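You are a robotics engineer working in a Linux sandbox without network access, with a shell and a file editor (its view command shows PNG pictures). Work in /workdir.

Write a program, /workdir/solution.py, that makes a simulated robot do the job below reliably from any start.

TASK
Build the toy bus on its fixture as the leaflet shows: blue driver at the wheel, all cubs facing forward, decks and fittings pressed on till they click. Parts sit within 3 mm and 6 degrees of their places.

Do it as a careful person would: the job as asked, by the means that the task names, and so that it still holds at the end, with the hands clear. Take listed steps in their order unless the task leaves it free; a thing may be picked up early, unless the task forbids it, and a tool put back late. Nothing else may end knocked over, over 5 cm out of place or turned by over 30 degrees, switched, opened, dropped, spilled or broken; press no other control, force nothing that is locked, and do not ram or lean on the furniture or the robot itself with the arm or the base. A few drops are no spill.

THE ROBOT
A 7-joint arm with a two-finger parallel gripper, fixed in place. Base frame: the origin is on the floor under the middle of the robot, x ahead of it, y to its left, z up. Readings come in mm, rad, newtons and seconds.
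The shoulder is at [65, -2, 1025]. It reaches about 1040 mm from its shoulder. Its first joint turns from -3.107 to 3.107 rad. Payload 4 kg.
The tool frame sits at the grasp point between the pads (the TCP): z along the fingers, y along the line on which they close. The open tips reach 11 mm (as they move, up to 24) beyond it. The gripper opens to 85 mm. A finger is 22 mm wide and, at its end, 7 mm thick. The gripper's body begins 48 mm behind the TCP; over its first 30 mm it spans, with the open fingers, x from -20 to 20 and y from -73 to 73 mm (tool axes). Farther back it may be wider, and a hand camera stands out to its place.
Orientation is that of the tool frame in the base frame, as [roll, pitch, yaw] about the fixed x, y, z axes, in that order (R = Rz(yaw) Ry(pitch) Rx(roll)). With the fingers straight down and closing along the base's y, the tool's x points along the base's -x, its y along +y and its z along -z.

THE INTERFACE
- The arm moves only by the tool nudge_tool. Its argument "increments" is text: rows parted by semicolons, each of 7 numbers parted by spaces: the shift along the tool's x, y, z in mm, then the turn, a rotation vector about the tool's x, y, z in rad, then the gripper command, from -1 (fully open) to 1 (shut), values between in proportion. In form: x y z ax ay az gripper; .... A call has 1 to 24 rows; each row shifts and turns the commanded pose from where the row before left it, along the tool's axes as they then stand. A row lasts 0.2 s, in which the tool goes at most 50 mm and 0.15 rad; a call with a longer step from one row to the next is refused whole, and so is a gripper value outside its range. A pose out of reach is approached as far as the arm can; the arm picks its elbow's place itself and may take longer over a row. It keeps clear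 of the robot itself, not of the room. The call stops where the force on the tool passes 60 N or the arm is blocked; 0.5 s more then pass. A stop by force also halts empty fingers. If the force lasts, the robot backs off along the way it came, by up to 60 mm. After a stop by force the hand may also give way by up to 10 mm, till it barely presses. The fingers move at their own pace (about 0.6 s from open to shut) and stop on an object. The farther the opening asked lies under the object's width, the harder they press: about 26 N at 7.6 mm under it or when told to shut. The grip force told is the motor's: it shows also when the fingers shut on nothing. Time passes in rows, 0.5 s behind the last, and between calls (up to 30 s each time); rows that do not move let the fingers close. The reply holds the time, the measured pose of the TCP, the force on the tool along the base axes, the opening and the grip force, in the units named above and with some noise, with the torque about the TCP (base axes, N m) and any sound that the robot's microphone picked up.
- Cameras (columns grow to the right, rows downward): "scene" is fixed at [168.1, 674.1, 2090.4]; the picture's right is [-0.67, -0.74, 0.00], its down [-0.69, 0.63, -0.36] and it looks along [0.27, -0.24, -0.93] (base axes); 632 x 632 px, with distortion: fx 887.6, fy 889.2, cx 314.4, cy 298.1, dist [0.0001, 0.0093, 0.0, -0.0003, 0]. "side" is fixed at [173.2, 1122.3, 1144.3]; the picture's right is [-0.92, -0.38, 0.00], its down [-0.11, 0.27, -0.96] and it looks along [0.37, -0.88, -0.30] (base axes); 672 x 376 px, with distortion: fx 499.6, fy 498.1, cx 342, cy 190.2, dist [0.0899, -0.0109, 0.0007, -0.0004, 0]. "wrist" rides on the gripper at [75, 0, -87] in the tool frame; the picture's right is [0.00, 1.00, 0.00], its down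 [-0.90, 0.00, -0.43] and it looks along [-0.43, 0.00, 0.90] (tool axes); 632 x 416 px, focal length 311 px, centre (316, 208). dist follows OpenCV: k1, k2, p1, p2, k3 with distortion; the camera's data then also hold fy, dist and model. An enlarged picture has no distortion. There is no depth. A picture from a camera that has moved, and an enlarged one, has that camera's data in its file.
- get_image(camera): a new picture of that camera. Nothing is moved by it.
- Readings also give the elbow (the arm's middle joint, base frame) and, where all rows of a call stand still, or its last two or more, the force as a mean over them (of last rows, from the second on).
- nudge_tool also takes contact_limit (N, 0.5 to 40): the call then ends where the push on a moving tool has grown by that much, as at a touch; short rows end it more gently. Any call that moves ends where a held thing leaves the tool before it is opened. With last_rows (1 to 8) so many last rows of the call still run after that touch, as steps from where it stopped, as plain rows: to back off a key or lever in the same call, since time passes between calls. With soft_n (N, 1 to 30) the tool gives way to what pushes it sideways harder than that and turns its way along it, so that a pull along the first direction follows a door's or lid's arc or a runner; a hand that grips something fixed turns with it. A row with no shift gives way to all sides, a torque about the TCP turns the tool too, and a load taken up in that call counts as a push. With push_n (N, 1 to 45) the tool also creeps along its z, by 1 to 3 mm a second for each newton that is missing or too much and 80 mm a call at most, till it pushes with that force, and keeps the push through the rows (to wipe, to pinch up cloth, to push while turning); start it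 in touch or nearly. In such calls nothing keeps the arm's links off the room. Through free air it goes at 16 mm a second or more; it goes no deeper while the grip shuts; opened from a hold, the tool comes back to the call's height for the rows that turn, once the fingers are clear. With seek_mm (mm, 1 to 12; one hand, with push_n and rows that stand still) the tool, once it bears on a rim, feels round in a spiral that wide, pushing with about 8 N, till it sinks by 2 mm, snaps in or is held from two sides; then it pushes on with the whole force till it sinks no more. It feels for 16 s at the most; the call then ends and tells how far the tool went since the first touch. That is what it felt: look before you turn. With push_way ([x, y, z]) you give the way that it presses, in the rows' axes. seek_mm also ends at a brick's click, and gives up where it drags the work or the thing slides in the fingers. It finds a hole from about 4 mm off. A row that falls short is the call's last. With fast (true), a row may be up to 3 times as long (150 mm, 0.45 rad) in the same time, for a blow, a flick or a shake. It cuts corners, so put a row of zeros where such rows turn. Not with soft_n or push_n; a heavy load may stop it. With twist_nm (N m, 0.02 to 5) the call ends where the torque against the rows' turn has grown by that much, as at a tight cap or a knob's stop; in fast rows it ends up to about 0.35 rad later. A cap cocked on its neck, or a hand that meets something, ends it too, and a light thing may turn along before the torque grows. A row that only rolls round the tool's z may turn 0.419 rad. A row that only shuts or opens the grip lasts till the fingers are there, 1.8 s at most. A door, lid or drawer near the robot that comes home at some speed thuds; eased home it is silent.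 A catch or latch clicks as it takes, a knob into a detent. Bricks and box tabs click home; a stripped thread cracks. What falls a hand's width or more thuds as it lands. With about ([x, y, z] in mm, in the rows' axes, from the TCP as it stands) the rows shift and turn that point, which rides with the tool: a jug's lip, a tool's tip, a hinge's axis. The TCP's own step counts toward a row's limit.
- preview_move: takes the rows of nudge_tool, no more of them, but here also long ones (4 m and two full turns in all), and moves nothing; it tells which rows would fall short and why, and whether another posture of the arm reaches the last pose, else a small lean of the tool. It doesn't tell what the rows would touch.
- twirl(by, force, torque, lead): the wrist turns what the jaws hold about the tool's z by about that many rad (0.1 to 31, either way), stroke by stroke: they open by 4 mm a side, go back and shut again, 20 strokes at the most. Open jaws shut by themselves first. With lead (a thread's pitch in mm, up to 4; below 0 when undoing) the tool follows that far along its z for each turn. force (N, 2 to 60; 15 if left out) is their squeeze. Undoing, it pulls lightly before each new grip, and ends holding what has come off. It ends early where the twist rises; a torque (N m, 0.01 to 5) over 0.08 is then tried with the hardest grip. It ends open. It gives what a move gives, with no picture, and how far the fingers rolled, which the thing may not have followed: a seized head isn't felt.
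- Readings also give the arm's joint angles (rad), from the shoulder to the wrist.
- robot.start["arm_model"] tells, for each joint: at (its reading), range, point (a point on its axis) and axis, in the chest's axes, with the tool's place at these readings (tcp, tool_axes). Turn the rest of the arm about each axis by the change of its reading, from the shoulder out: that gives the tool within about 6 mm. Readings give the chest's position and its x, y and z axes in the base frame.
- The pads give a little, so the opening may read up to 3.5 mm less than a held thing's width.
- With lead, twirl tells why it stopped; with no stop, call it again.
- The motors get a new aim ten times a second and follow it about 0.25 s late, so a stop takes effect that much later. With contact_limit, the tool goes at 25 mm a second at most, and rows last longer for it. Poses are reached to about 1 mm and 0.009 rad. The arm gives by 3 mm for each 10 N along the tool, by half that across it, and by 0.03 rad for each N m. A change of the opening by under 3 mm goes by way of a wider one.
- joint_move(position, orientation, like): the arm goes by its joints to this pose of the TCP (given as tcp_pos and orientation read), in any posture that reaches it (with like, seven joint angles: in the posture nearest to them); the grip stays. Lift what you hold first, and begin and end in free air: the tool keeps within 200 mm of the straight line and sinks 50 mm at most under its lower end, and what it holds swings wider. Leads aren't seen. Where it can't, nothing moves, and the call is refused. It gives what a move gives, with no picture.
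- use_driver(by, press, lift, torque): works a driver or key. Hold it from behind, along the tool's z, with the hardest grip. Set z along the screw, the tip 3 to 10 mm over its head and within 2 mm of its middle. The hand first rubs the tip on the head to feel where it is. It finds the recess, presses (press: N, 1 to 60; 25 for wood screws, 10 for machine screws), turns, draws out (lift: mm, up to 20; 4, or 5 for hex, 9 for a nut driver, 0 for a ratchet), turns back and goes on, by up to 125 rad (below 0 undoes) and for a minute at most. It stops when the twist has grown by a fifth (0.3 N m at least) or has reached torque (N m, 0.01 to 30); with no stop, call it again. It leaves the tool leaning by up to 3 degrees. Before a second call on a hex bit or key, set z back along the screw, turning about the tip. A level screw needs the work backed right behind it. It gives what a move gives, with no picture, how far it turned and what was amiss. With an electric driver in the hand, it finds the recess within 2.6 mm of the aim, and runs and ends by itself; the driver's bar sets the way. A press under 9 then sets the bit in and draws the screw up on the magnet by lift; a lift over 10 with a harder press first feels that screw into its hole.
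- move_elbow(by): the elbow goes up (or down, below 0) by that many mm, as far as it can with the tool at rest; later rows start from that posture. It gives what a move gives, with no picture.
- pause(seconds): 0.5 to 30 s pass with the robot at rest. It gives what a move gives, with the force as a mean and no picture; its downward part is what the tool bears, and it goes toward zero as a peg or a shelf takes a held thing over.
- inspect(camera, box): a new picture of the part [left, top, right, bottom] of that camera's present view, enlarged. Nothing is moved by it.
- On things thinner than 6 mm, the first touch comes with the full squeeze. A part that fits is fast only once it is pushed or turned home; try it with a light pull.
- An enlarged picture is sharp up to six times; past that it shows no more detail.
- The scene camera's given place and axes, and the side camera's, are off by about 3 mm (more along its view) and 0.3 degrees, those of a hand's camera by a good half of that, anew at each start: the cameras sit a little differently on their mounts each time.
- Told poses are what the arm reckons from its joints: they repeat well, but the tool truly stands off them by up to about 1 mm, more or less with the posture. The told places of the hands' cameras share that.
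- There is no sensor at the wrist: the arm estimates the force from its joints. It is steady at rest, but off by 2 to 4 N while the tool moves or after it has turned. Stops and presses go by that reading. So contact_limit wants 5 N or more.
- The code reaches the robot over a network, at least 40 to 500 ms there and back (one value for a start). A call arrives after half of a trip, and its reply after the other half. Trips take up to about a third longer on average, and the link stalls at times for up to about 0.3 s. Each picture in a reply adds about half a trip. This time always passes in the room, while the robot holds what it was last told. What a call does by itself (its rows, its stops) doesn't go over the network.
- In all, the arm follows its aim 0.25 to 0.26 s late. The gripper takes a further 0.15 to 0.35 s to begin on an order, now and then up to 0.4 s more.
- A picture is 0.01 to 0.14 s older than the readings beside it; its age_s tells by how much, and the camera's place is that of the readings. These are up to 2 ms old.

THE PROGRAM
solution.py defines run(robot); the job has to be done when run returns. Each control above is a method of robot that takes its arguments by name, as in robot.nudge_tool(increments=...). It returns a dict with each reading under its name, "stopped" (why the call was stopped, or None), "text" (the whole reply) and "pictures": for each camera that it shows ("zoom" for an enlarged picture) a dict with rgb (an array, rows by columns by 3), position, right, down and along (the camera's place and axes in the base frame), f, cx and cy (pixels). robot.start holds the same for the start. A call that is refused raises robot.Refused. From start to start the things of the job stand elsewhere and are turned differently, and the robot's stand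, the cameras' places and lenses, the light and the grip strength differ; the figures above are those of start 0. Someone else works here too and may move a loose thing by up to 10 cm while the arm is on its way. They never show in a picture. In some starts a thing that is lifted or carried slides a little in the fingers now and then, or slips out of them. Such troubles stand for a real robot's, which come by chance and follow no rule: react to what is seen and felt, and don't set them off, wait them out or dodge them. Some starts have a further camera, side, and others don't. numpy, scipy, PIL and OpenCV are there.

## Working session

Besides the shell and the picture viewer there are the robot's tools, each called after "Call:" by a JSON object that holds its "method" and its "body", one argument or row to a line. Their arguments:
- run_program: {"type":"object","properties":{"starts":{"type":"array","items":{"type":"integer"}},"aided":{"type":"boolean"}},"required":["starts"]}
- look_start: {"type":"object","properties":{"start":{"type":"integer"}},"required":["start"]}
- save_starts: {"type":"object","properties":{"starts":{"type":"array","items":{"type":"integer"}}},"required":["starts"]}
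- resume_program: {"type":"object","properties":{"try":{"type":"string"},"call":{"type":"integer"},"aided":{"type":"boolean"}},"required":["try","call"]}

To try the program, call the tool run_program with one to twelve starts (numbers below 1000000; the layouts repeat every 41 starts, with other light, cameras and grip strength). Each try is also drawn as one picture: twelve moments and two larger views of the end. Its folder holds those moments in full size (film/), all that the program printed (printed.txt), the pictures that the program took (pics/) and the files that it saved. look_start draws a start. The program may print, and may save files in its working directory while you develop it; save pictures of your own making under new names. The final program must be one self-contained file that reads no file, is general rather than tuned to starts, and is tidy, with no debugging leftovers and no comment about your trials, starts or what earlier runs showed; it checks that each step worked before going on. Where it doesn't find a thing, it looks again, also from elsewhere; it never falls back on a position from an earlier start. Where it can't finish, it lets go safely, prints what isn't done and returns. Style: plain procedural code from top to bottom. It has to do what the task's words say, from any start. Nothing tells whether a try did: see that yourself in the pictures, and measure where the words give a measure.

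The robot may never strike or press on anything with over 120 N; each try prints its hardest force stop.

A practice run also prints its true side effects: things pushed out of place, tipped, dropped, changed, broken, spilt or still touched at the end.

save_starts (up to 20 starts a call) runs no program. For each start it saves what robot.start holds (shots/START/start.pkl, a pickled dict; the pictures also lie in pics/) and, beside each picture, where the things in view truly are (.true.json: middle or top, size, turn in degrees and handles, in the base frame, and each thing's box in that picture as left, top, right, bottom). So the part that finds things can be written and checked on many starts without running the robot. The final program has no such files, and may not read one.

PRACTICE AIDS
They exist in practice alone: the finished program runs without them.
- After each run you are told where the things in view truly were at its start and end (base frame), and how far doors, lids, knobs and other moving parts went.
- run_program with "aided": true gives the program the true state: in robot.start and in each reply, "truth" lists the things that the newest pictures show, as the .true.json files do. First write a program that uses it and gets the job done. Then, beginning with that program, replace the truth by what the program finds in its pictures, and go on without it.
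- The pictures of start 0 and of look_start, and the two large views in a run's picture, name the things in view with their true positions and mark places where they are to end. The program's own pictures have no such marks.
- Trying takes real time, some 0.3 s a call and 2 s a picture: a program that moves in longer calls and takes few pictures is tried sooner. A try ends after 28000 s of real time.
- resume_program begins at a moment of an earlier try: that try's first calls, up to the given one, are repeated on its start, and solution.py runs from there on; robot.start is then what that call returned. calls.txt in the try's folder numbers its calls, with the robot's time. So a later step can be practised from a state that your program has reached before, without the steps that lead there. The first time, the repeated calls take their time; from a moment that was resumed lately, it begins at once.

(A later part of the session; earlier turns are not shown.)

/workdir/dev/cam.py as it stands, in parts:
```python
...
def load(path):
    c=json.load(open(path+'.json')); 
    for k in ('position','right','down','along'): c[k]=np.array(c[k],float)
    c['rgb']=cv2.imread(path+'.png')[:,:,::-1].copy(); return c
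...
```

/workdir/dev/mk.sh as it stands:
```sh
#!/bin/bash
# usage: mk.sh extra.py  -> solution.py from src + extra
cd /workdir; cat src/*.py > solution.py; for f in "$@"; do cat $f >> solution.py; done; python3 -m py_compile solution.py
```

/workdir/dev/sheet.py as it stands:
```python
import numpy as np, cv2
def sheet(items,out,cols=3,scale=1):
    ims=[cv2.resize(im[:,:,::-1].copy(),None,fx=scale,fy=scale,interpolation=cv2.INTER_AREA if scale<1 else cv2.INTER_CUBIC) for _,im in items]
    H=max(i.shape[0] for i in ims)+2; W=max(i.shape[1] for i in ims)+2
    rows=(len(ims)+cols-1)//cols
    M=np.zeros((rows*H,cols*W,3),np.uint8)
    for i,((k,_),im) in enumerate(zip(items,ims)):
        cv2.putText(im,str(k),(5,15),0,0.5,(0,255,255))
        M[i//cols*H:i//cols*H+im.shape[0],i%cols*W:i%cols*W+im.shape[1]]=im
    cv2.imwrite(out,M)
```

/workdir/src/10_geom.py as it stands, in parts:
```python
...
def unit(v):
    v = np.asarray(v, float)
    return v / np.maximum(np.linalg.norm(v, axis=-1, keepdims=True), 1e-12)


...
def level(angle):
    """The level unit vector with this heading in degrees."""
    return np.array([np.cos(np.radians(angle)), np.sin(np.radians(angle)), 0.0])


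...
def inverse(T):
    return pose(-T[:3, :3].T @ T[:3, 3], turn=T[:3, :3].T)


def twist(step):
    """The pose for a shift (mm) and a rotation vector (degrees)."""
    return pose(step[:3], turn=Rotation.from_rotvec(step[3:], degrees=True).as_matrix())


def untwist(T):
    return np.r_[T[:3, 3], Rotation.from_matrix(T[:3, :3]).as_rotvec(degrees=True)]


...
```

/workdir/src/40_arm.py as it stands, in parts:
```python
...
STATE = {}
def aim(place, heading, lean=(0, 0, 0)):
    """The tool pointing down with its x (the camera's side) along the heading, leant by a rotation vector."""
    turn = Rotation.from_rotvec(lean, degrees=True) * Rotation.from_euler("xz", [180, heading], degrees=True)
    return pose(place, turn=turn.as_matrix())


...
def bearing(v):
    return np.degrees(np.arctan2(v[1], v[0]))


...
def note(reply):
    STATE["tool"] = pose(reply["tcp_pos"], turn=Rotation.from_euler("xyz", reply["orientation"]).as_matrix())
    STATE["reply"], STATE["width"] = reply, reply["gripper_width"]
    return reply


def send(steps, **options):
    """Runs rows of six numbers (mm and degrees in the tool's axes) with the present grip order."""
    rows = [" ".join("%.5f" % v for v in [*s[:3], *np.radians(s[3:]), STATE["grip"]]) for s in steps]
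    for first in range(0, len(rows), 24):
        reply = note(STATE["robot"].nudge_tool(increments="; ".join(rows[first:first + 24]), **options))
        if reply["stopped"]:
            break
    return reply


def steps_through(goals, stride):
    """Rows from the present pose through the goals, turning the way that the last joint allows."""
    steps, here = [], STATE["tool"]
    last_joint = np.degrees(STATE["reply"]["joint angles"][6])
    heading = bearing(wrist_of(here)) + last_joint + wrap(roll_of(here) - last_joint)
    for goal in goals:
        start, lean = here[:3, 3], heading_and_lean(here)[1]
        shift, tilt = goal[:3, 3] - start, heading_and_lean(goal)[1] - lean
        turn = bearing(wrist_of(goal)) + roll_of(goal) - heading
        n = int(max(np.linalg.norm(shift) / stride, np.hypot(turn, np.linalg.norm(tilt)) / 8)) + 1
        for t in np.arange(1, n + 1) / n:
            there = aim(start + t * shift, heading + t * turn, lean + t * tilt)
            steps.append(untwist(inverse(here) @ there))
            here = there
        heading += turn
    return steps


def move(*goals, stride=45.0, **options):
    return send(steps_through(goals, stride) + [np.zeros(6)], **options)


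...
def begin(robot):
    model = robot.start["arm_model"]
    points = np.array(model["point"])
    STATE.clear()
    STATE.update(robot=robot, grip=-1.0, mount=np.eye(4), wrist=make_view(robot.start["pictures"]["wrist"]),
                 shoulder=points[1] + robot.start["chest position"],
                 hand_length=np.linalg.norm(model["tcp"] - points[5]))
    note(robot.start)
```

Call:
{"method": "run_program", "body": {
  "starts": [10],
  "aided": true
}}

```text
start 10: the program ran to its end; ended at 227 s after 160 calls; force stops 0; side effects: none; picture: runs/006_start10/film.png
truly, at the start (base frame, mm): bus chassis middle [316.0, 460.0, 750.0], turned 57.0 degrees; ballast weight middle [262.0, 287.0, 746.0], turned -149.0 degrees; wheel set middle [365.0, -14.0, 763.0], turned -90.0 degrees; wheel set middle [365.0, -76.0, 763.0], turned -90.0 degrees; windscreen middle [497.0, -16.0, 755.0], turned 154.0 degrees; blue driver cub middle [526.0, 233.0, 761.0], turned 57.0 degrees; green passenger cub middle [564.0, 137.0, 761.0], turned 57.0 degrees; green passenger cub middle [612.0, 213.0, 761.0], turned -97.0 degrees; orange passenger cub middle [599.0, 27.0, 761.0], turned -180.0 degrees; orange passenger cub middle [478.0, -84.0, 761.0], turned 58.0 degrees; orange passenger cub middle [625.0, -81.0, 761.0], turned -81.0 degrees; lower deck middle [443.0, 413.0, 759.0], turned -94.0 degrees; steering wheel middle [333.0, 234.0, 748.0], turned 102.0 degrees; deck pillar middle [374.0, 153.0, 765.0], turned -1.0 degrees; deck pillar middle [422.0, -135.0, 765.0], turned -149.0 degrees; deck pillar middle [445.0, 36.0, 765.0], turned 166.0 degrees
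truly, at the end (base frame, mm): bus chassis middle [316.0, 460.0, 750.0], turned 57.0 degrees; ballast weight middle [262.0, 287.0, 746.0], turned -149.0 degrees; wheel set middle [365.0, -14.0, 763.0], turned -90.0 degrees; wheel set middle [365.0, -76.0, 763.0], turned -90.0 degrees; windscreen middle [497.0, -16.0, 755.0], turned 154.0 degrees; blue driver cub middle [526.0, 234.0, 761.0], turned 57.0 degrees; green passenger cub middle [564.0, 137.0, 761.0], turned 57.0 degrees; green passenger cub middle [612.0, 213.0, 761.0], turned -97.0 degrees; orange passenger cub middle [599.0, 27.0, 761.0], turned -180.0 degrees; orange passenger cub middle [478.0, -84.0, 761.0], turned 58.0 degrees; orange passenger cub middle [625.0, -81.0, 761.0], turned -81.0 degrees; lower deck middle [444.0, 412.0, 759.0], turned -95.0 degrees; steering wheel middle [262.0, 248.0, 748.0], turned 20.0 degrees; deck pillar middle [375.0, 153.0, 765.0], turned -2.0 degrees; deck pillar middle [422.0, -135.0, 765.0], turned -149.0 degrees; deck pillar middle [445.0, 36.0, 765.0], turned 166.0 degrees
one
down [ 0.5 -0.1 -0.3] [ 0.11 -0.21  0.01] [1.6, -0.1, -0.9] None
down [-0.7  0.4  0.1] [ 0.17 -0.21  0.01] [0.4, -0.8, -2.1] None
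down [-0.2 -0.6 -0.6] [-0.    0.21  0.01] [0.8, 0.7, -2.0] None
down [-0.3  0.5  0.6] [-0.    0.21  0.01] [-0.1, -0.1, -1.2] None
step(0.5, 0) [ 0.7 -0.2 -0.2] [-0.    0.21  0.01] [0.8, -0.7, -1.0] None
step(1, 0) [ 0.1 -0.2 -0.1] [ 0.23 -0.32  0.01] [1.3, -0.3, -0.8] None
step(0.5, 0) [-0.2  0.6  0.3] [-0.23 -0.09  0.01] [0.0, -0.3, -0.6] None
step(0, 0) [-0.5  0.   0.4] [-0.23 -0.21  0.01] [0.0, 0.2, -0.9] None
step(0, 0.5) [ 0.2  0.1 -0.6] [0.23 0.09 0.01] [1.2, -1.0, -2.0] None
step(0, 1) [ 0.2 -0.8  0.3] [0.23 0.09 0.01] [1.4, -0.4, -0.9] None
step(0, 0.5) [-0.7  0.5 -0.2] [-0.17 -0.15  0.01] [0.4, 0.3, -1.6] None
step(0, 0) [ 0.1 -0.1  0.5] [-0.17 -0.21  0.01] [0.1, 0.4, -1.5] None
side [-437.6 1071.6 1203.3] [ 0.68 -0.67 -0.28]
time_s: 49.2
tcp_pos: [370.1, 309.9, 763.8]
orientation: [-3.14, 0.0, 0.002]
force: [-1.0, 0.0, -1.0]
torque: [0.01, -0.24, 0.08]
gripper_width: 0.0
gripper_force: 22.3
joint angles: [1.215, 0.798, 0.658, 1.902, -0.747, 0.702, -0.103]
elbow: [172.0, 283.2, 1316.1]
joints allow a turn about the tool's z of: [3.316, -4.887]
chest position: [-0.2, 0.0, 1024.8]
chest axes: [[1.0, 0.0, 0.0], [0.0, 1.0, 0.0], [0.0, 0.0, 1.0]]
stopped in row 10: the force on the tool changed by as much as was asked; the commanded pose now lies on the row's line, as far along as the tool got
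time_s: 50.3
tcp_pos: [370.0, 309.9, 763.8]
orientation: [-3.14, 0.0, 0.002]
force: [-1.0, 0.2, -1.4]
mean force: [-1.08, 0.14, -1.27]
torque: [-0.02, -0.26, 0.08]
gripper_width: 0.0
gripper_force: 22.2
joint angles: [1.215, 0.798, 0.658, 1.904, -0.747, 0.702, -0.103]
elbow: [172.0, 283.2, 1316.1]
chest position: [-0.2, 0.0, 1024.8]
chest axes: [[1.0, 0.0, 0.0], [0.0, 1.0, 0.0], [0.0, 0.0, 1.0]]
bonnet 47.9 30.2 [-1.9, -0.5, -0.2]
show [ 0.7 -0.2 -0.5] [ 0.11  0.31 -0.17] [-2.2, -0.5, -1.8] None
pillar 11.6 30.8 [-0.8, -0.3, -0.7]
show [1.2 0.  0.3] [-0.03  0.05 -0.05] [-2.7, -1.4, -1.1] None
steering wheel 0.0 23.3 [-1.4, 0.9, 0.6]
show [0.2 0.  0.6] [ 0.14 -0.02  0.23] [-2.0, -0.8, -2.3] None
flower 17.7 30.9 [0.4, -0.7, -0.8]
show [-1.9 -0.3  0. ] [0.01 0.01 0.46] [-2.2, -1.3, -1.8] None
lower deck 52.0 30.3 [-0.6, -1.1, 2.1]
show [0.8 0.6 0. ] [-0.08  0.09  0.06] [-2.5, -1.9, -2.1] None
upper deck 52.0 31.1 [-0.2, -0.7, -0.1]
show [ 0.1 -0.8  0.3] [-0.06 -0.07 -0.05] [-2.3, -1.5, -1.0] None
blue cub 25.2 30.5 [-0.1, 0.0, -1.1]
```

```bash
cd /workdir; head -8 runs/006_start10/printed.txt; python3 - <<'E'
exec(open('dev/k.py').read())
O=pickle.load(open('runs/006_start10/e1.pkl','rb'))
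sheet([(k,O[k]['rgb']) for k in O if k[0]=='g' and k[2] in (85,25,0)]+[(k,O[k]['rgb']) for k in O if k[0]=='u'],'dev/m1.png',3,0.9)
sheet([(k,O[k]['rgb']) for k in O if k[0] in ('h1',)]+[(k,O[k]['rgb']) for k in [('h0','steering wheel'),('f',25)]],'dev/m2.png',3,0.8)
E
```

```text
arrive [ 0.7 -0.4 -0.7] [ 0.    0.32 -0.1 ] [0.7, 0.1, -1.1] None
hold [ 0.5  0.  -0.3] [-0.    0.21  0.01] [0.5, 0.2, -1.7] None
hold [ 0.5  0.  -0.4] [-0.    0.21  0.01] [0.0, 0.0, -1.6] None
fix [0.4 0.3 1. ] [ 0.23 -0.21  0.01] [0.1, 1.5, -1.1] None
fix [-0.6 -0.1 -0.2] [-0.52 -0.03  0.01] [0.9, -0.1, 0.0] None
fix [ 0.4  0.2 -0.2] [-0.06  0.21  0.01] [0.6, 0.2, -1.6] None
down [ 0.5 -0.1 -0.3] [ 0.11 -0.21  0.01] [1.6, -0.1, -0.9] None
down [-0.7  0.4  0.1] [ 0.17 -0.21  0.01] [0.4, -0.8, -2.1] None
```

View /workdir/dev/m1.png

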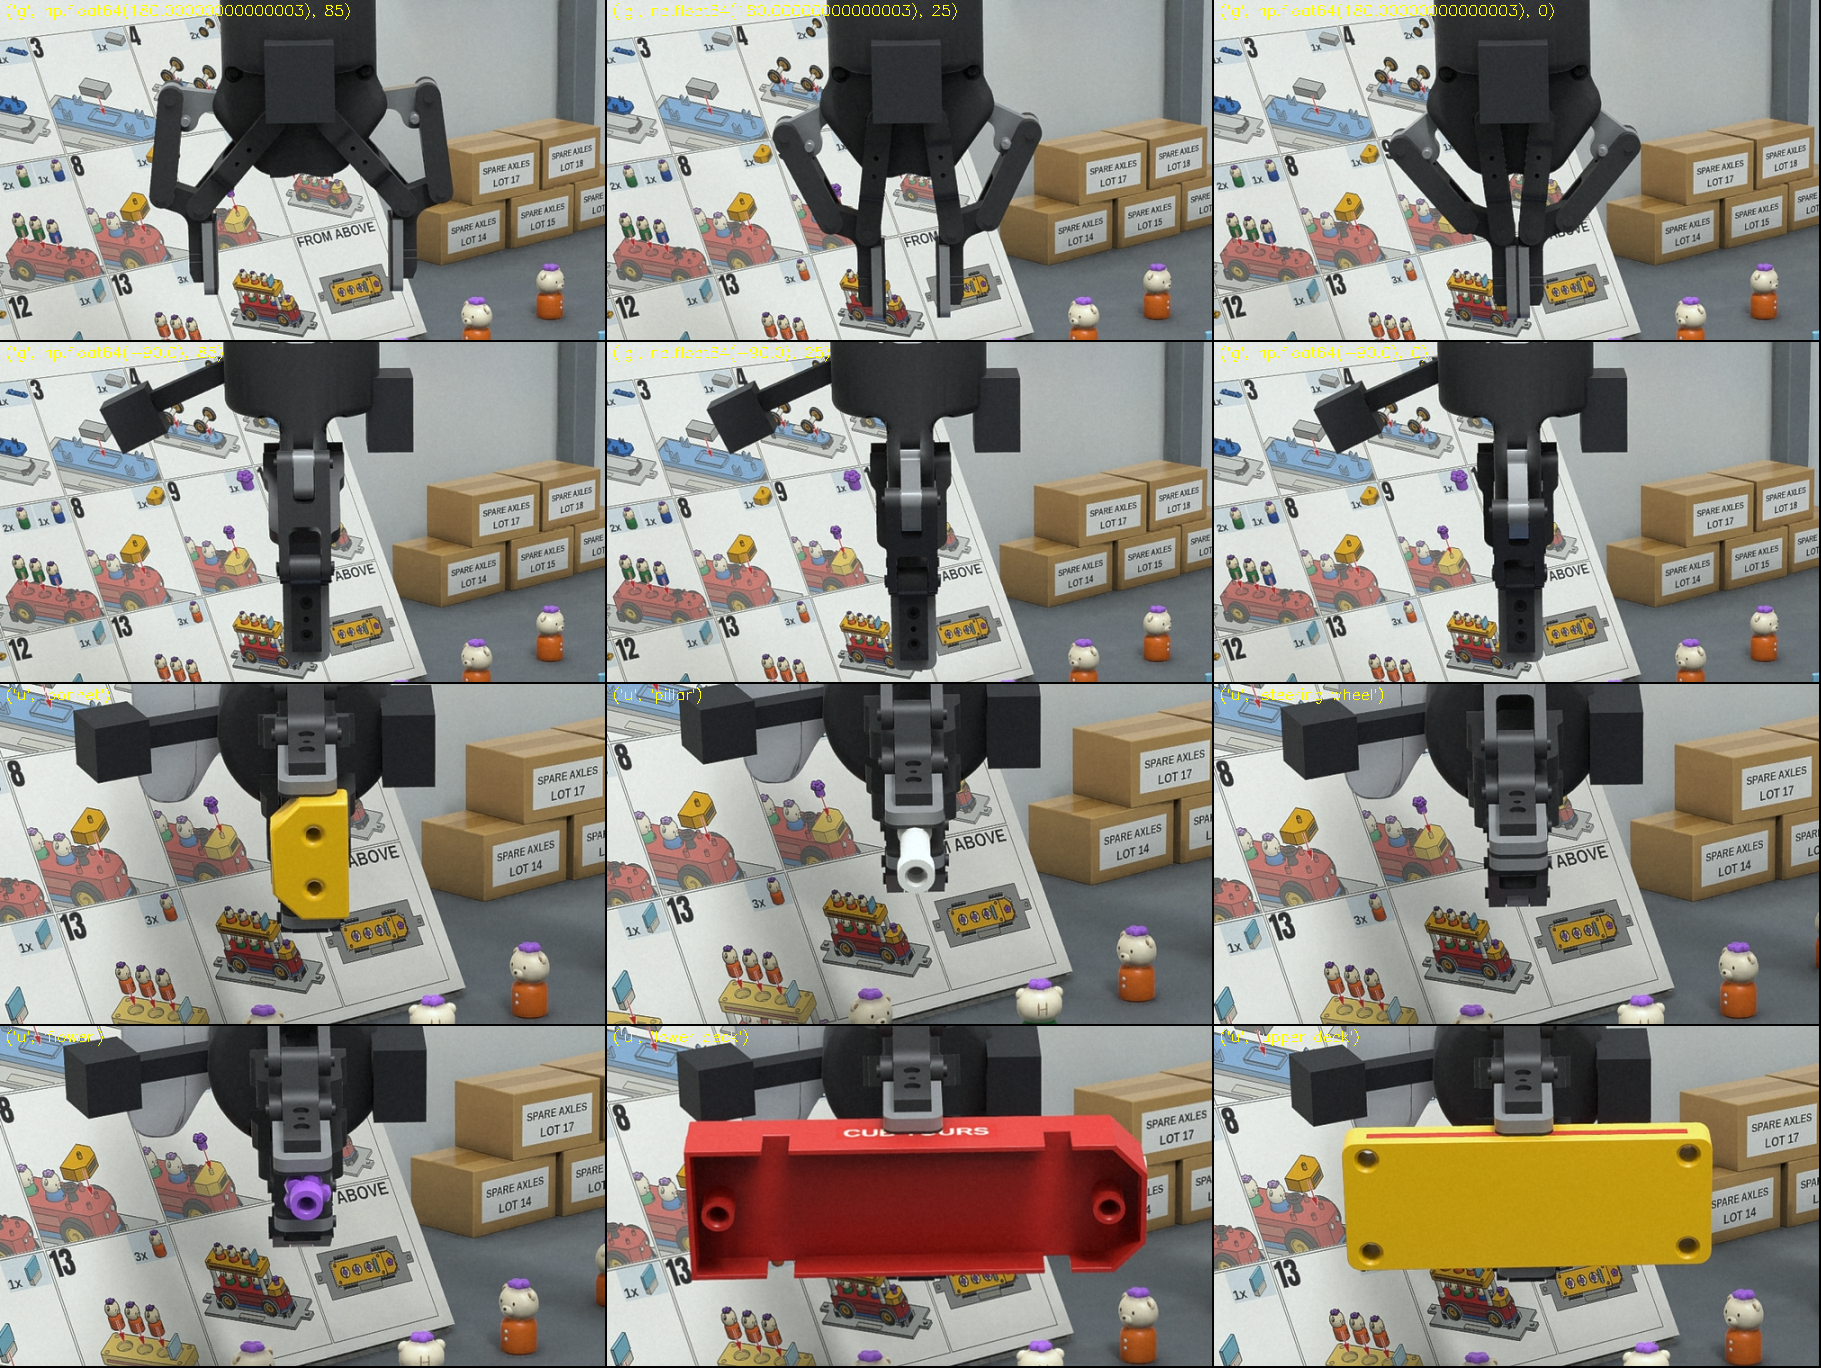

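View /workdir/dev/m2.png

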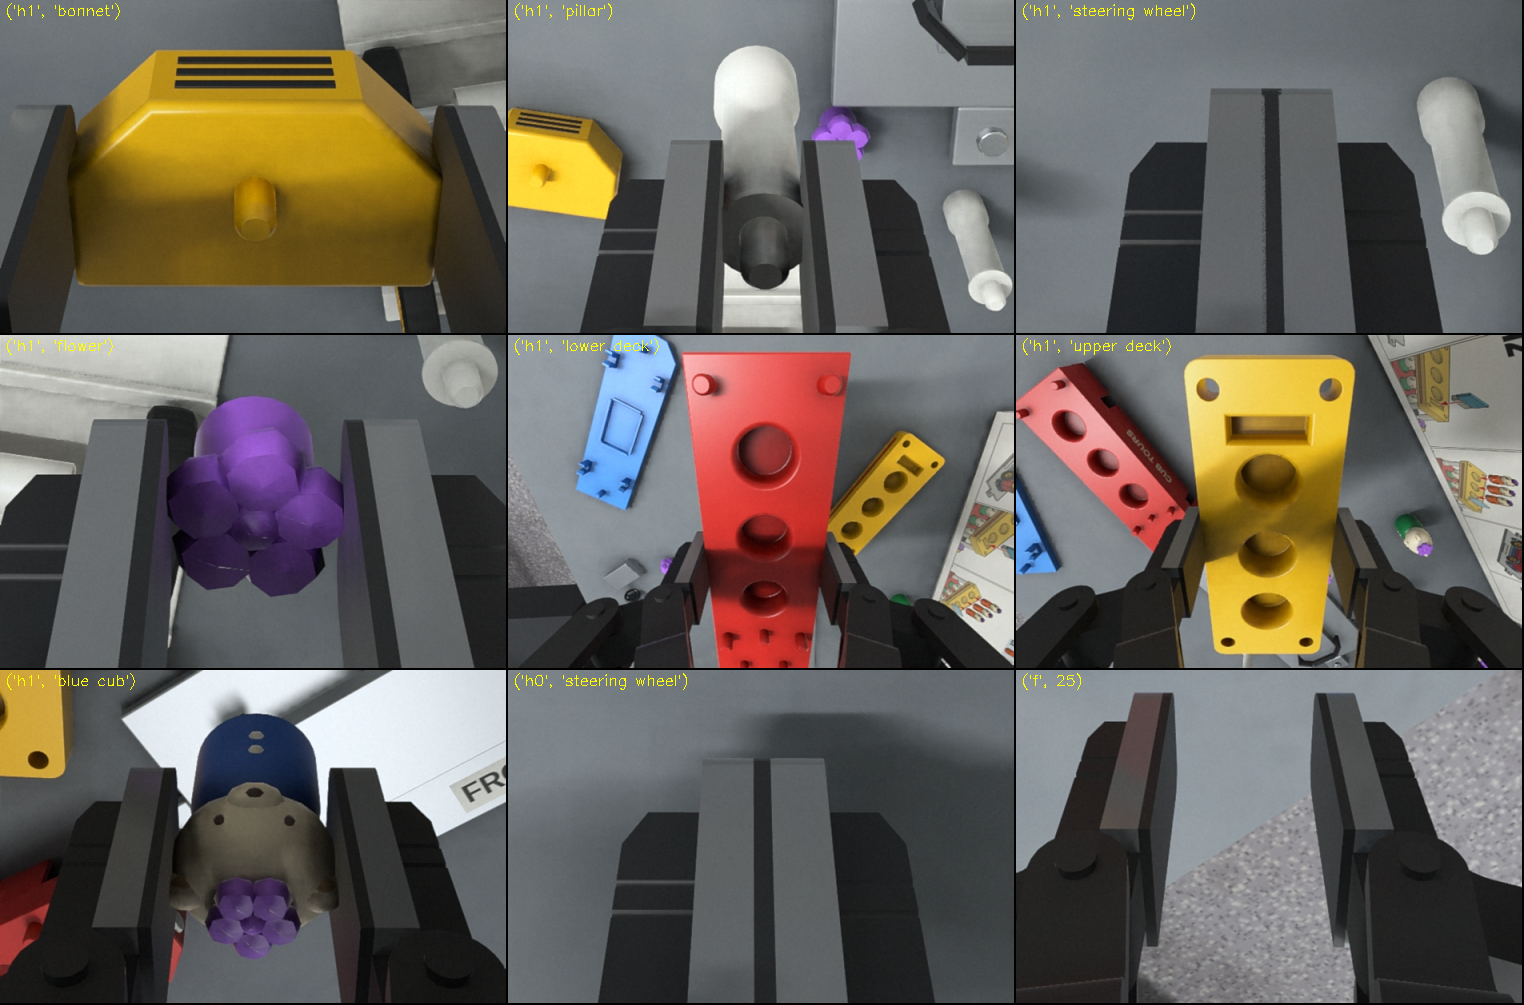

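```bash
cd /workdir; ls runs/006_start10/film; python3 - <<'E'
exec(open('dev/k.py').read())
import glob
fs=sorted(glob.glob('runs/006_start10/film/*.png'))
sheet([(f[-12:],cv2.imread(f)[:,:,::-1][200:480,0:330]) for f in fs[:8]],'dev/m1.png',4,1)
s=open('src/40_arm.py').read()
s=s.replace('''    rows = [" ".join("%.5f" % v for v in [*s[:3], *np.radians(s[3:]), STATE["grip"]]) for s in steps]
    for first in range(0, len(rows), 24):
        reply = note(STATE["robot"].nudge_tool(increments="; ".join(rows[first:first + 24]), **options))
        if reply["stopped"]:
            break
    return reply
''','''    for first in range(0, len(steps), 24):
        rows, aimed = [], STATE["aimed"]
        for step in steps[first:first + 24]:
            rows.append(" ".join("%.5f" % v for v in [*step[:3], *np.radians(step[3:]), STATE["grip"]]))
            aimed = aimed @ twist(step)
        reply = note(STATE["robot"].nudge_tool(increments="; ".join(rows), **options))
        # The arm doesn't tell its commanded pose: it is reckoned here and drawn toward the readings.
        off = untwist(inverse(aimed) @ STATE["tool"])
        astray = reply["stopped"] or np.abs(off).max() > 2.5
        STATE["aimed"] = aimed @ twist(off * (1.0 if astray else 0.25))
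        if reply["stopped"]:
            break
    return reply
''').replace('steps, here = [], STATE["tool"]','steps, here = [], STATE["aimed"]').replace('''    note(robot.start)
''','''    note(robot.start)
    STATE["aimed"] = STATE["tool"]
''')
open('src/40_arm.py','w').write(s)
E
cat > dev/e2.py <<'E'
import pickle
def run(robot):
    begin(robot); out={'start':{k:v for k,v in robot.start.items()}}
    h=STATE['tool'][2,3]
    for tag,az in (('R',-55),('L',85)):
        P=STATE['shoulder']+level(az)*330+[0,0,10]
        move(aim(STATE['shoulder']+level(20)*380+[0,0,10],20),aim(P,az))
        out[tag,'reply']={k:v for k,v in STATE['reply'].items() if k not in('pictures',)}
        out[tag,'whole']=robot.get_image(camera='scene')['pictures']['scene']
        if tag=='R':
          for i in range(3):
            for j in range(3):
                out[tag,i,j]=robot.inspect(camera='scene',box=[i*210,j*210,i*210+212,j*210+212])['pictures']['zoom']
    for y in (450,150,-100):
        az=bearing([330,y]); P=STATE['shoulder']+level(az)*480+[0,0,-40]
        move(aim(P,az,unit(np.cross([0,0,-1],level(az)))*25))
        out['w',y]=robot.inspect(camera='wrist',box=[116,0,516,263])['pictures']['zoom']
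    pickle.dump(out,open('e2.pkl','wb'))
E
dev/mk.sh dev/e2.py
```

```text
00_0s.png
01_17s.png
02_34s.png
03_46s.png
04_64s.png
05_81s.png
06_102s.png
07_121s.png
08_146s.png
09_165s.png
10_194s.png
11_227s.png
```

View /workdir/dev/m1.png

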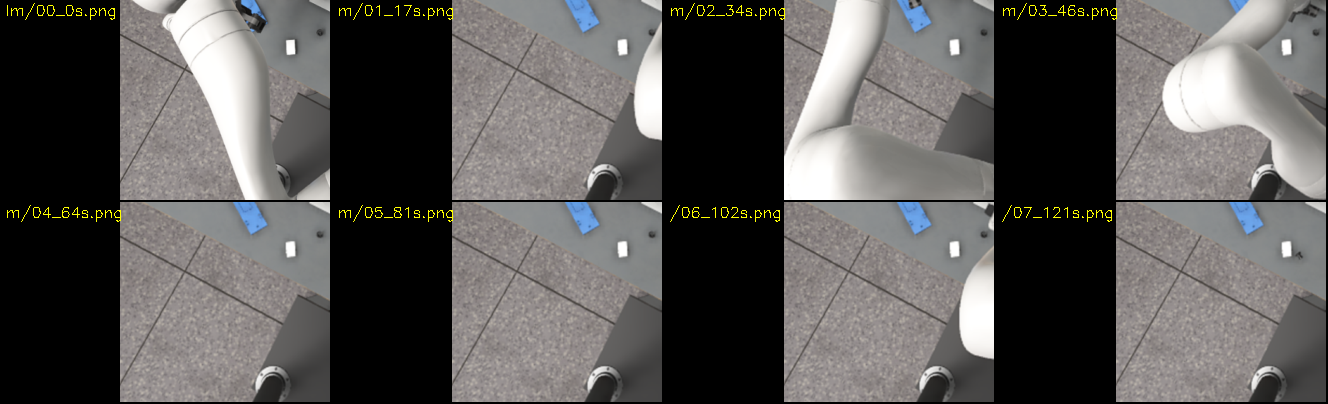

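```bash
cd /workdir && ls -la . src dev runs && cat src/00_head.py src/10_geom.py src/20_shapes.py
```

```text
.:
total 64
drwxr-xr-x  9 agent agent  4096 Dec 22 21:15 .
drwxr-xr-x 22 root  root   4096 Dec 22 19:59 ..
drwxr-xr-x  2 agent agent  4096 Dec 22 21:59 __pycache__
drwxr-xr-x  2 agent agent  4096 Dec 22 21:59 dev
drwxr-xr-x  2 agent agent  4096 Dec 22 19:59 pics
drwxr-xr-x  7 agent agent  4096 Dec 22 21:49 runs
drwxr-xr-x 22 agent agent  4096 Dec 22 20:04 shots
-rw-r--r--  1 agent agent 25405 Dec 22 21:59 solution.py
drwxr-xr-x  2 agent agent  4096 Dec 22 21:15 src
drwxr-xr-x  3 agent agent  4096 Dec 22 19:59 start0

dev:
total 83144
drwxr-xr-x 2 agent agent     4096 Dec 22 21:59 .
drwxr-xr-x 9 agent agent     4096 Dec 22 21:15 ..
-rw-r--r-- 1 agent agent      558 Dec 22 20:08 cam.py
-rw-r--r-- 1 agent agent     2741 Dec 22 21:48 e1.py
-rw-r--r-- 1 agent agent      948 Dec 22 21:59 e2.py
-rw-r--r-- 1 agent agent      795 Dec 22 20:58 f1.py
-rw-r--r-- 1 agent agent     1233 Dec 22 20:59 f2.py
-rw-r--r-- 1 agent agent     1117 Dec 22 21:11 f3.py
-rw-r--r-- 1 agent agent     2268 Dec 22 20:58 fit1.pkl
-rw-r--r-- 1 agent agent     6777 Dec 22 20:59 fit2.pkl
-rw-r--r-- 1 agent agent     6730 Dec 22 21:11 fit3.pkl
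-rw-r--r-- 1 agent agent 81302015 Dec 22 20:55 geo10.pkl
-rw-r--r-- 1 agent agent     2968 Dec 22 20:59 k.py
-rw-r--r-- 1 agent agent     2539 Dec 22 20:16 lib0.py
-rw-r--r-- 1 agent agent   554949 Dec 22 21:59 m1.png
-rw-r--r-- 1 agent agent  1944660 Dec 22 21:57 m2.png
-rwxr-xr-x 1 agent agent      191 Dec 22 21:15 mk.sh
-rw-r--r-- 1 agent agent     8354 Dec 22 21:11 models.py
-rw-r--r-- 1 agent agent      525 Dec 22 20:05 mont.py
-rw-r--r-- 1 agent agent      908 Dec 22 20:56 rect.py
-rw-r--r-- 1 agent agent      558 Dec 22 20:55 sheet.py
-rw-r--r-- 1 agent agent   580912 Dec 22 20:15 t10.png
-rw-r--r-- 1 agent agent   657290 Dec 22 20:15 t19.png

runs:
total 28
drwxr-xr-x 7 agent agent 4096 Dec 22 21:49 .
drwxr-xr-x 9 agent agent 4096 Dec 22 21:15 ..
drwxr-xr-x 4 agent agent 4096 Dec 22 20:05 002_start0
drwxr-xr-x 4 agent agent 4096 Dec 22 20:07 003_start0
drwxr-xr-x 4 agent agent 4096 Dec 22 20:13 004_start0
drwxr-xr-x 4 agent agent 4096 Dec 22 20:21 005_start10
drwxr-xr-x 4 agent agent 4096 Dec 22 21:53 006_start10

src:
total 44
drwxr-xr-x 2 agent agent 4096 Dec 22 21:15 .
drwxr-xr-x 9 agent agent 4096 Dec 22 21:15 ..
-rw-r--r-- 1 agent agent  478 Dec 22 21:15 00_head.py
-rw-r--r-- 1 agent agent 5245 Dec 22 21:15 10_geom.py
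-rw-r--r-- 1 agent agent 6378 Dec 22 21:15 20_shapes.py
-rw-r--r-- 1 agent agent 7179 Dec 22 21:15 30_fit.py
-rw-r--r-- 1 agent agent 5177 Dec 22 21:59 40_arm.py
"""Builds the toy bus on its fixture, in the order of the leaflet.

Every part is known by its shape. The scene camera finds the parts, the hand camera measures them by
fitting their edges, and each is gripped, checked in the fingers, set in, pressed home and checked again.
Lengths are in mm and angles in degrees; a pose is a 4 x 4 matrix in the base frame.
"""
import cv2
import numpy as np
from scipy.spatial import ConvexHull
from scipy.spatial.transform import Rotation


# ---------------------------------------------------------------- geometry

def unit(v):
    v = np.asarray(v, float)
    return v / np.maximum(np.linalg.norm(v, axis=-1, keepdims=True), 1e-12)


def wrap(angle, period=360.0):
    return (angle + period / 2) % period - period / 2


def level(angle):
    """The level unit vector with this heading in degrees."""
    return np.array([np.cos(np.radians(angle)), np.sin(np.radians(angle)), 0.0])


def pose(place=(0, 0, 0), yaw=0.0, turn=None):
    T = np.eye(4)
    T[:3, :3] = Rotation.from_euler("z", yaw, degrees=True).as_matrix() if turn is None else turn
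    T[:3, 3] = place
    return T


def apply(T, points):
    return np.asarray(points, float) @ T[:3, :3].T + T[:3, 3]


def inverse(T):
    return pose(-T[:3, :3].T @ T[:3, 3], turn=T[:3, :3].T)


def twist(step):
    """The pose for a shift (mm) and a rotation vector (degrees)."""
    return pose(step[:3], turn=Rotation.from_rotvec(step[3:], degrees=True).as_matrix())


def untwist(T):
    return np.r_[T[:3, 3], Rotation.from_matrix(T[:3, :3]).as_rotvec(degrees=True)]


def yaw_of(T):
    return np.degrees(np.arctan2(T[1, 0], T[0, 0]))


def lean_of(T):
    return np.degrees(np.arccos(np.clip(T[2, 2], -1, 1)))


def circle(radius, x=0.0, y=0.0, n=24):
    a = 2 * np.pi * np.arange(n) / n
    return np.c_[x + radius * np.cos(a), y + radius * np.sin(a)]


def oblong(x0, x1, y0, y1):
    return np.array([[x0, y0], [x1, y0], [x1, y1], [x0, y1]], float)


def at_height(outline, z):
    return np.c_[outline, np.full(len(outline), float(z))]


def prism(outline, z0, z1):
    return np.vstack([at_height(outline, z0), at_height(outline, z1)])


def box(x0, x1, y0, y1, z0, z1):
    return prism(oblong(x0, x1, y0, y1), z0, z1)


def lathe(profile, x=0.0, y=0.0, n=24):
    """Points of a turned solid; the profile lists (radius, height)."""
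    return np.vstack([at_height(circle(r, x, y, n), z) for r, z in profile])


def ball(middle, radii, n=16):
    a = np.linspace(-1.45, 1.45, n // 2 + 1)
    return lathe(zip(np.cos(a), np.sin(a)), n=n) * radii + middle


def build(solids, marks=()):
    """A shape from convex solids (paint, points) and closed lines drawn on them (points, outward normal)."""
    corners, edges, sides, planes, paints = [], [], [], [], []
    count = 0
    for paint, points in solids:
        hull = ConvexHull(points)
        normals = hull.equations[:, :3]
        for i, (face, neighbours) in enumerate(zip(hull.simplices, hull.neighbors)):
            for k, j in enumerate(neighbours):
                if j > i and normals[i] @ normals[j] < 0.9999:
                    edges.append(np.delete(face, k) + count)
                    sides.append([normals[i], normals[j]])
        planes.append(np.unique(hull.equations.round(5), axis=0))
        paints.append(paint)
        corners.append(points)
        count += len(points)
    sharp = [a @ b < 0.6 for a, b in sides]
    for points, normal in marks:
        n = len(points)
        edges += [[count + i, count + (i + 1) % n] for i in range(n)]
        sides += [[unit(normal)] * 2] * n
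        sharp += [True] * n
        corners.append(points)
        count += n
    corners = np.vstack(corners)
    low, high = corners.min(0), corners.max(0)
    return dict(corners=corners, edges=np.array(edges), sides=np.array(sides), sharp=np.array(sharp),
                planes=planes, paints=paints, solids=[points for _, points in solids],
                middle=np.array([0, 0, (low[2] + high[2]) / 2]), radius=np.linalg.norm(high - low) / 2,
                height=high[2])


def first_hits(shape, eye, points, margin=0.0):
    """Where the rays from the eye through the points enter the shape (1 is at the point), and which solid."""
    rays = (points - eye).astype(np.float32)
    nearest, solid = np.full(len(points), np.inf), np.full(len(points), -1)
    for k, planes in enumerate(shape["planes"]):
        rate = rays @ planes[:, :3].T.astype(np.float32)
        rate[np.abs(rate) < 1e-6] = 1e-6
        t = -(planes[:, :3] @ eye + planes[:, 3] + margin).astype(np.float32) / rate
        enter = np.where(rate < 0, t, 0).max(1)
        hit = (enter < np.where(rate > 0, t, np.inf).min(1)) & (enter < nearest)
        nearest[hit], solid[hit] = enter[hit], k
    return nearest, solid


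def hidden(points, eye, things):
    """Which points lie behind any of the things, given as (shape, pose)."""
    behind = np.zeros(len(points), bool)
    for shape, T in things:
        back = inverse(T)
        behind |= first_hits(shape, apply(back, eye), apply(back, points), 0.12)[0] < 1
    return behind


def edge_samples(shape, eye, count):
    """Corner pairs and fractions of points spread evenly over the edges that face the eye."""
    a, b = shape["corners"][shape["edges"].T]
    sight = unit(eye - a)
    facing = np.einsum("ijk,ik->ij", shape["sides"], sight)
    shown = ((facing[:, 0] > 0) != (facing[:, 1] > 0)) | (shape["sharp"] & (facing.min(1) > 0.12))
    length = np.linalg.norm(np.cross(b - a, sight), axis=1) * shown
    total = np.cumsum(length)
    along = (np.arange(count) + 0.5) * total[-1] / count
    which = np.searchsorted(total, along)
    return shape["edges"][which], 1 - (total[which] - along) / length[which]


# ---------------------------------------------------------------- the things (x forward, z up from the foot)

UP = (0, 0, 1)


def nosed(half_length, half_width, corner):
    x, y = half_length, half_width
    return np.array([[-x, -y], [x - corner, -y], [x, corner - y], [x, y - corner], [x - corner, y], [-x, y]])


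def peg(x, y, radius, z0, z1):
    return lathe([(radius, z0), (radius, z1 - 1), (radius - 1, z1)], x, y, 12)


def flat(outline, z):
    return at_height(outline, z), UP


def facing_front(outline, x):
    return np.c_[np.full(len(outline), float(x)), outline], (1, 0, 0)


def on_both_sides(outline, y):
    return [(np.insert(outline, 1, side * y, axis=1), (0, side, 0)) for side in (-1, 1)]


def fixture_shape():
    solids = [("steel", box(-111.7, 111.7, -51.8, 51.8, 0, 6)), ("steel", box(-87.5, 87.5, -21.8, 21.8, 6, 15.7))]
    walls = [(-85.6, 0, 180, 26.2), (85.6, 0, 0, 14.1)]
    for side in (-1, 1):
        walls += [(-80.3, side * 26.6, side * 90, 5), (79.5, side * 20.5, side * 45, 8.3)]
        solids += [("steel", box(side * 111.7, side * 134.2, -12, 12, 0, 5.8)),
                   ("steel", lathe([(5.1, 5.8), (5.1, 6.7)], side * 124.4, 0, 16))]
    for x, y, yaw, half in walls:
        section = [(0, 6), (3.8, 6), (3.8, 20.9), (1.3, 20.9), (0, 19.1)]
        solids.append(("black", apply(pose((x, y, 0), yaw), [[a, b, z] for a, z in section for b in (-half, half)])))
    arrow = np.array([[15.8, -45.6], [27.2, -41.1], [15.8, -36.6]])
    return build(solids, [flat(oblong(-30, 30, -48.1, -34.1), 6), flat(arrow, 6)])


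def stand_shape():
    return build([("white", box(-62, 62, -42, 42, 0, 3)), ("white", box(-85, 85, -12, 12, 0, 3))])


def chassis_shape():
    solids = [("blue", prism(nosed(85, 26, 12), 0.4, 8)), ("blue", peg(71, 0, 2.9, 8, 19)),
              ("blue", peg(-74, 0, 2.9, 8, 19))]
    prong = [(2.45, 8), (5.8, 8), (5.8, 21), (4.3, 21), (2.45, 18.3)]
    for s in (-1, 1):
        solids += [("blue", box(s * 20.5, s * 23, -12.5, 12.5, 8, 11.9)),
                   ("blue", box(-20.5, 20.5, s * 12.5, s * 15, 8, 11.9))]
        for t in (-1, 1):
            solids.append(("blue", box(s * 52 - 2.45, s * 52 + 2.45, t * 17, t * 22, 8, 12.8)))
            solids += [("blue", np.array([[s * 52 + u * a, t * y, z] for a, z in prong for y in (17, 22)]))
                       for u in (-1, 1)]
    return build(solids)


def wheel_set_shape():
    def turned(profile, n):
        return lathe(profile, n=n)[:, [0, 2, 1]] + [0, 0, 20]

    solids = [("white", turned([(6, -15.1), (6, 15.1)], 16)), ("steel", turned([(2, -28.2), (2, 28.2)], 10))]
    marks = []
    for s in (-1, 1):
        solids.append(("black", turned([(18.3, s * 28.2), (19.9, s * 29.8), (19.9, s * 36.2), (18.3, s * 37.9)], 32)))
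        marks += [(turned([(12.45, s * 28.2)], 24), (0, -s, 0)), (turned([(12.45, s * 37.9)], 24), (0, s, 0))]
    return build(solids, marks)


def lower_deck_shape():
    solids = [("red", prism(nosed(85, 26, 12), 0.3, 30)), ("red", peg(41, 0, 2.4, 30, 37.2))]
    for side in (-1, 1):
        solids += [("red", peg(x, side * 19, 2.9, 30, 38.2)) for x in (-76, 44)]
        solids.append(("red", peg(67, side * 11, 2.4, 30, 37.2)))
    return build(solids, [flat(circle(12.4, x, 0, 32), 30) for x in (-52, -17, 18)])


def upper_deck_shape():
    outline = np.vstack([circle(5.4, x, y, 16) for x in (-63.7, 63.7) for y in (-20.7, 20.7)])
    marks = [flat(circle(12.1, x, 0, 32), 16) for x in (-39, -6, 27)]
    marks += [flat(circle(3.4, x, y, 16), 16) for x in (-60, 60) for y in (-19, 19)]
    marks += [flat(oblong(42.3, 52.3, -14.2, 14.2), 16), *on_both_sides(oblong(-60, 60, 5.2, 9), 26.1)]
    return build([("yellow", prism(outline, 0.4, 16))], marks)


def bonnet_shape():
    grille = [facing_front(oblong(-10, 10, z - 1.15, z + 1.15), 14) for z in (4.1, 7.95, 11.8)]
    return build([("yellow", prism(nosed(14, 23.9, 10.7), 0.3, 14.8)), ("yellow", peg(1.4, 0, 2.45, 14.8, 22.2))],
                 grille)


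def petals(spread, z, radius, thickness):
    return [("purple", ball(level(36 + 72 * k) * spread + [0, 0, z], (radius, radius, thickness), 10))
            for k in range(5)]


def steering_wheel_shape():
    a = np.linspace(-np.pi / 2, np.pi / 2, 7)
    return build([("black", lathe([(6, 0), (6, 1.2), (4.8, 3.9)])), ("black", lathe([(4.8, 3), (4.8, 11.3)])),
                  ("black", lathe(zip(7.9 + 1.6 * np.cos(a), 14.4 + 1.6 * np.sin(a)), n=32))])


def pillar_shape():
    return build([("white", lathe([(6.9, 0), (6.9, 9), (5.55, 10.7)])), ("white", lathe([(5.55, 10), (5.55, 42)])),
                  ("white", lathe([(5.55, 41), (6.6, 41.8), (6.6, 42.1)])),
                  ("white", lathe([(3, 42), (3, 49), (2, 50.1)], n=16))])


def cub_shape(shirt):
    a = np.linspace(0, np.pi / 2, 5)
    middle, radii = np.array([0, 0, 28.7]), np.array([10.4, 12.4, 11.3])
    solids = [(shirt, lathe([(9.5, 0.3), (10.5, 1.3), *zip(4.4 + 6.1 * np.cos(a), 14.8 + 6.1 * np.sin(a))])),
              ("cream", ball(middle, radii, 20)), ("cream", ball((9.2, 0, 26.1), (2.7, 4.45, 3.2), 10)),
              *petals(3.75, 39.9, 3, 2.55)]
    marks = [facing_front(circle(1.35, 0, z, 8), 10.5) for z in (9, 13.5)]
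    marks.append(facing_front(circle(1, n=8) * [1.2, 0.7] + [0, 27.3], 11.8))
    for side in (-1, 1):
        solids.append(("cream", ball((0, side * 9.5, 34.8), (2, 3.4, 3.4), 12)))
        eye = circle(1, n=8) * [0.7, 0.85] + [side * 4.85, 31.7]
        eye = np.c_[10.55 * np.sqrt(1 - (((eye - middle[1:]) / radii[1:]) ** 2).sum(1)), eye]
        marks.append((eye, (eye.mean(0) - middle) / radii ** 2))
    return build(solids, marks)


SHAPES = {
    "fixture": fixture_shape(),
    "stand": stand_shape(),
    "chassis": chassis_shape(),
    "ballast": build([("steel", box(-19.9, 19.9, -11.8, 11.8, 0.2, 13))]),
    "wheel set": wheel_set_shape(),
    "lower deck": lower_deck_shape(),
    "steering wheel": steering_wheel_shape(),
    "blue cub": cub_shape("blue"),
    "green cub": cub_shape("green"),
    "orange cub": cub_shape("orange"),
    "bonnet": bonnet_shape(),
    "flower": build([("purple", lathe([(6.05, 0.2), (6.05, 10.6)])), *petals(5.3, 12, 4.05, 3.45)]),
    "pillar": pillar_shape(),
    "upper deck": upper_deck_shape(),
    "windscreen": build([("grey", box(-4, 4, -13, 13, 0.2, 11)), ("cyan", box(-1.85, 1.85, -16.6, 16.6, 11.7, 30.5))]),
}
```

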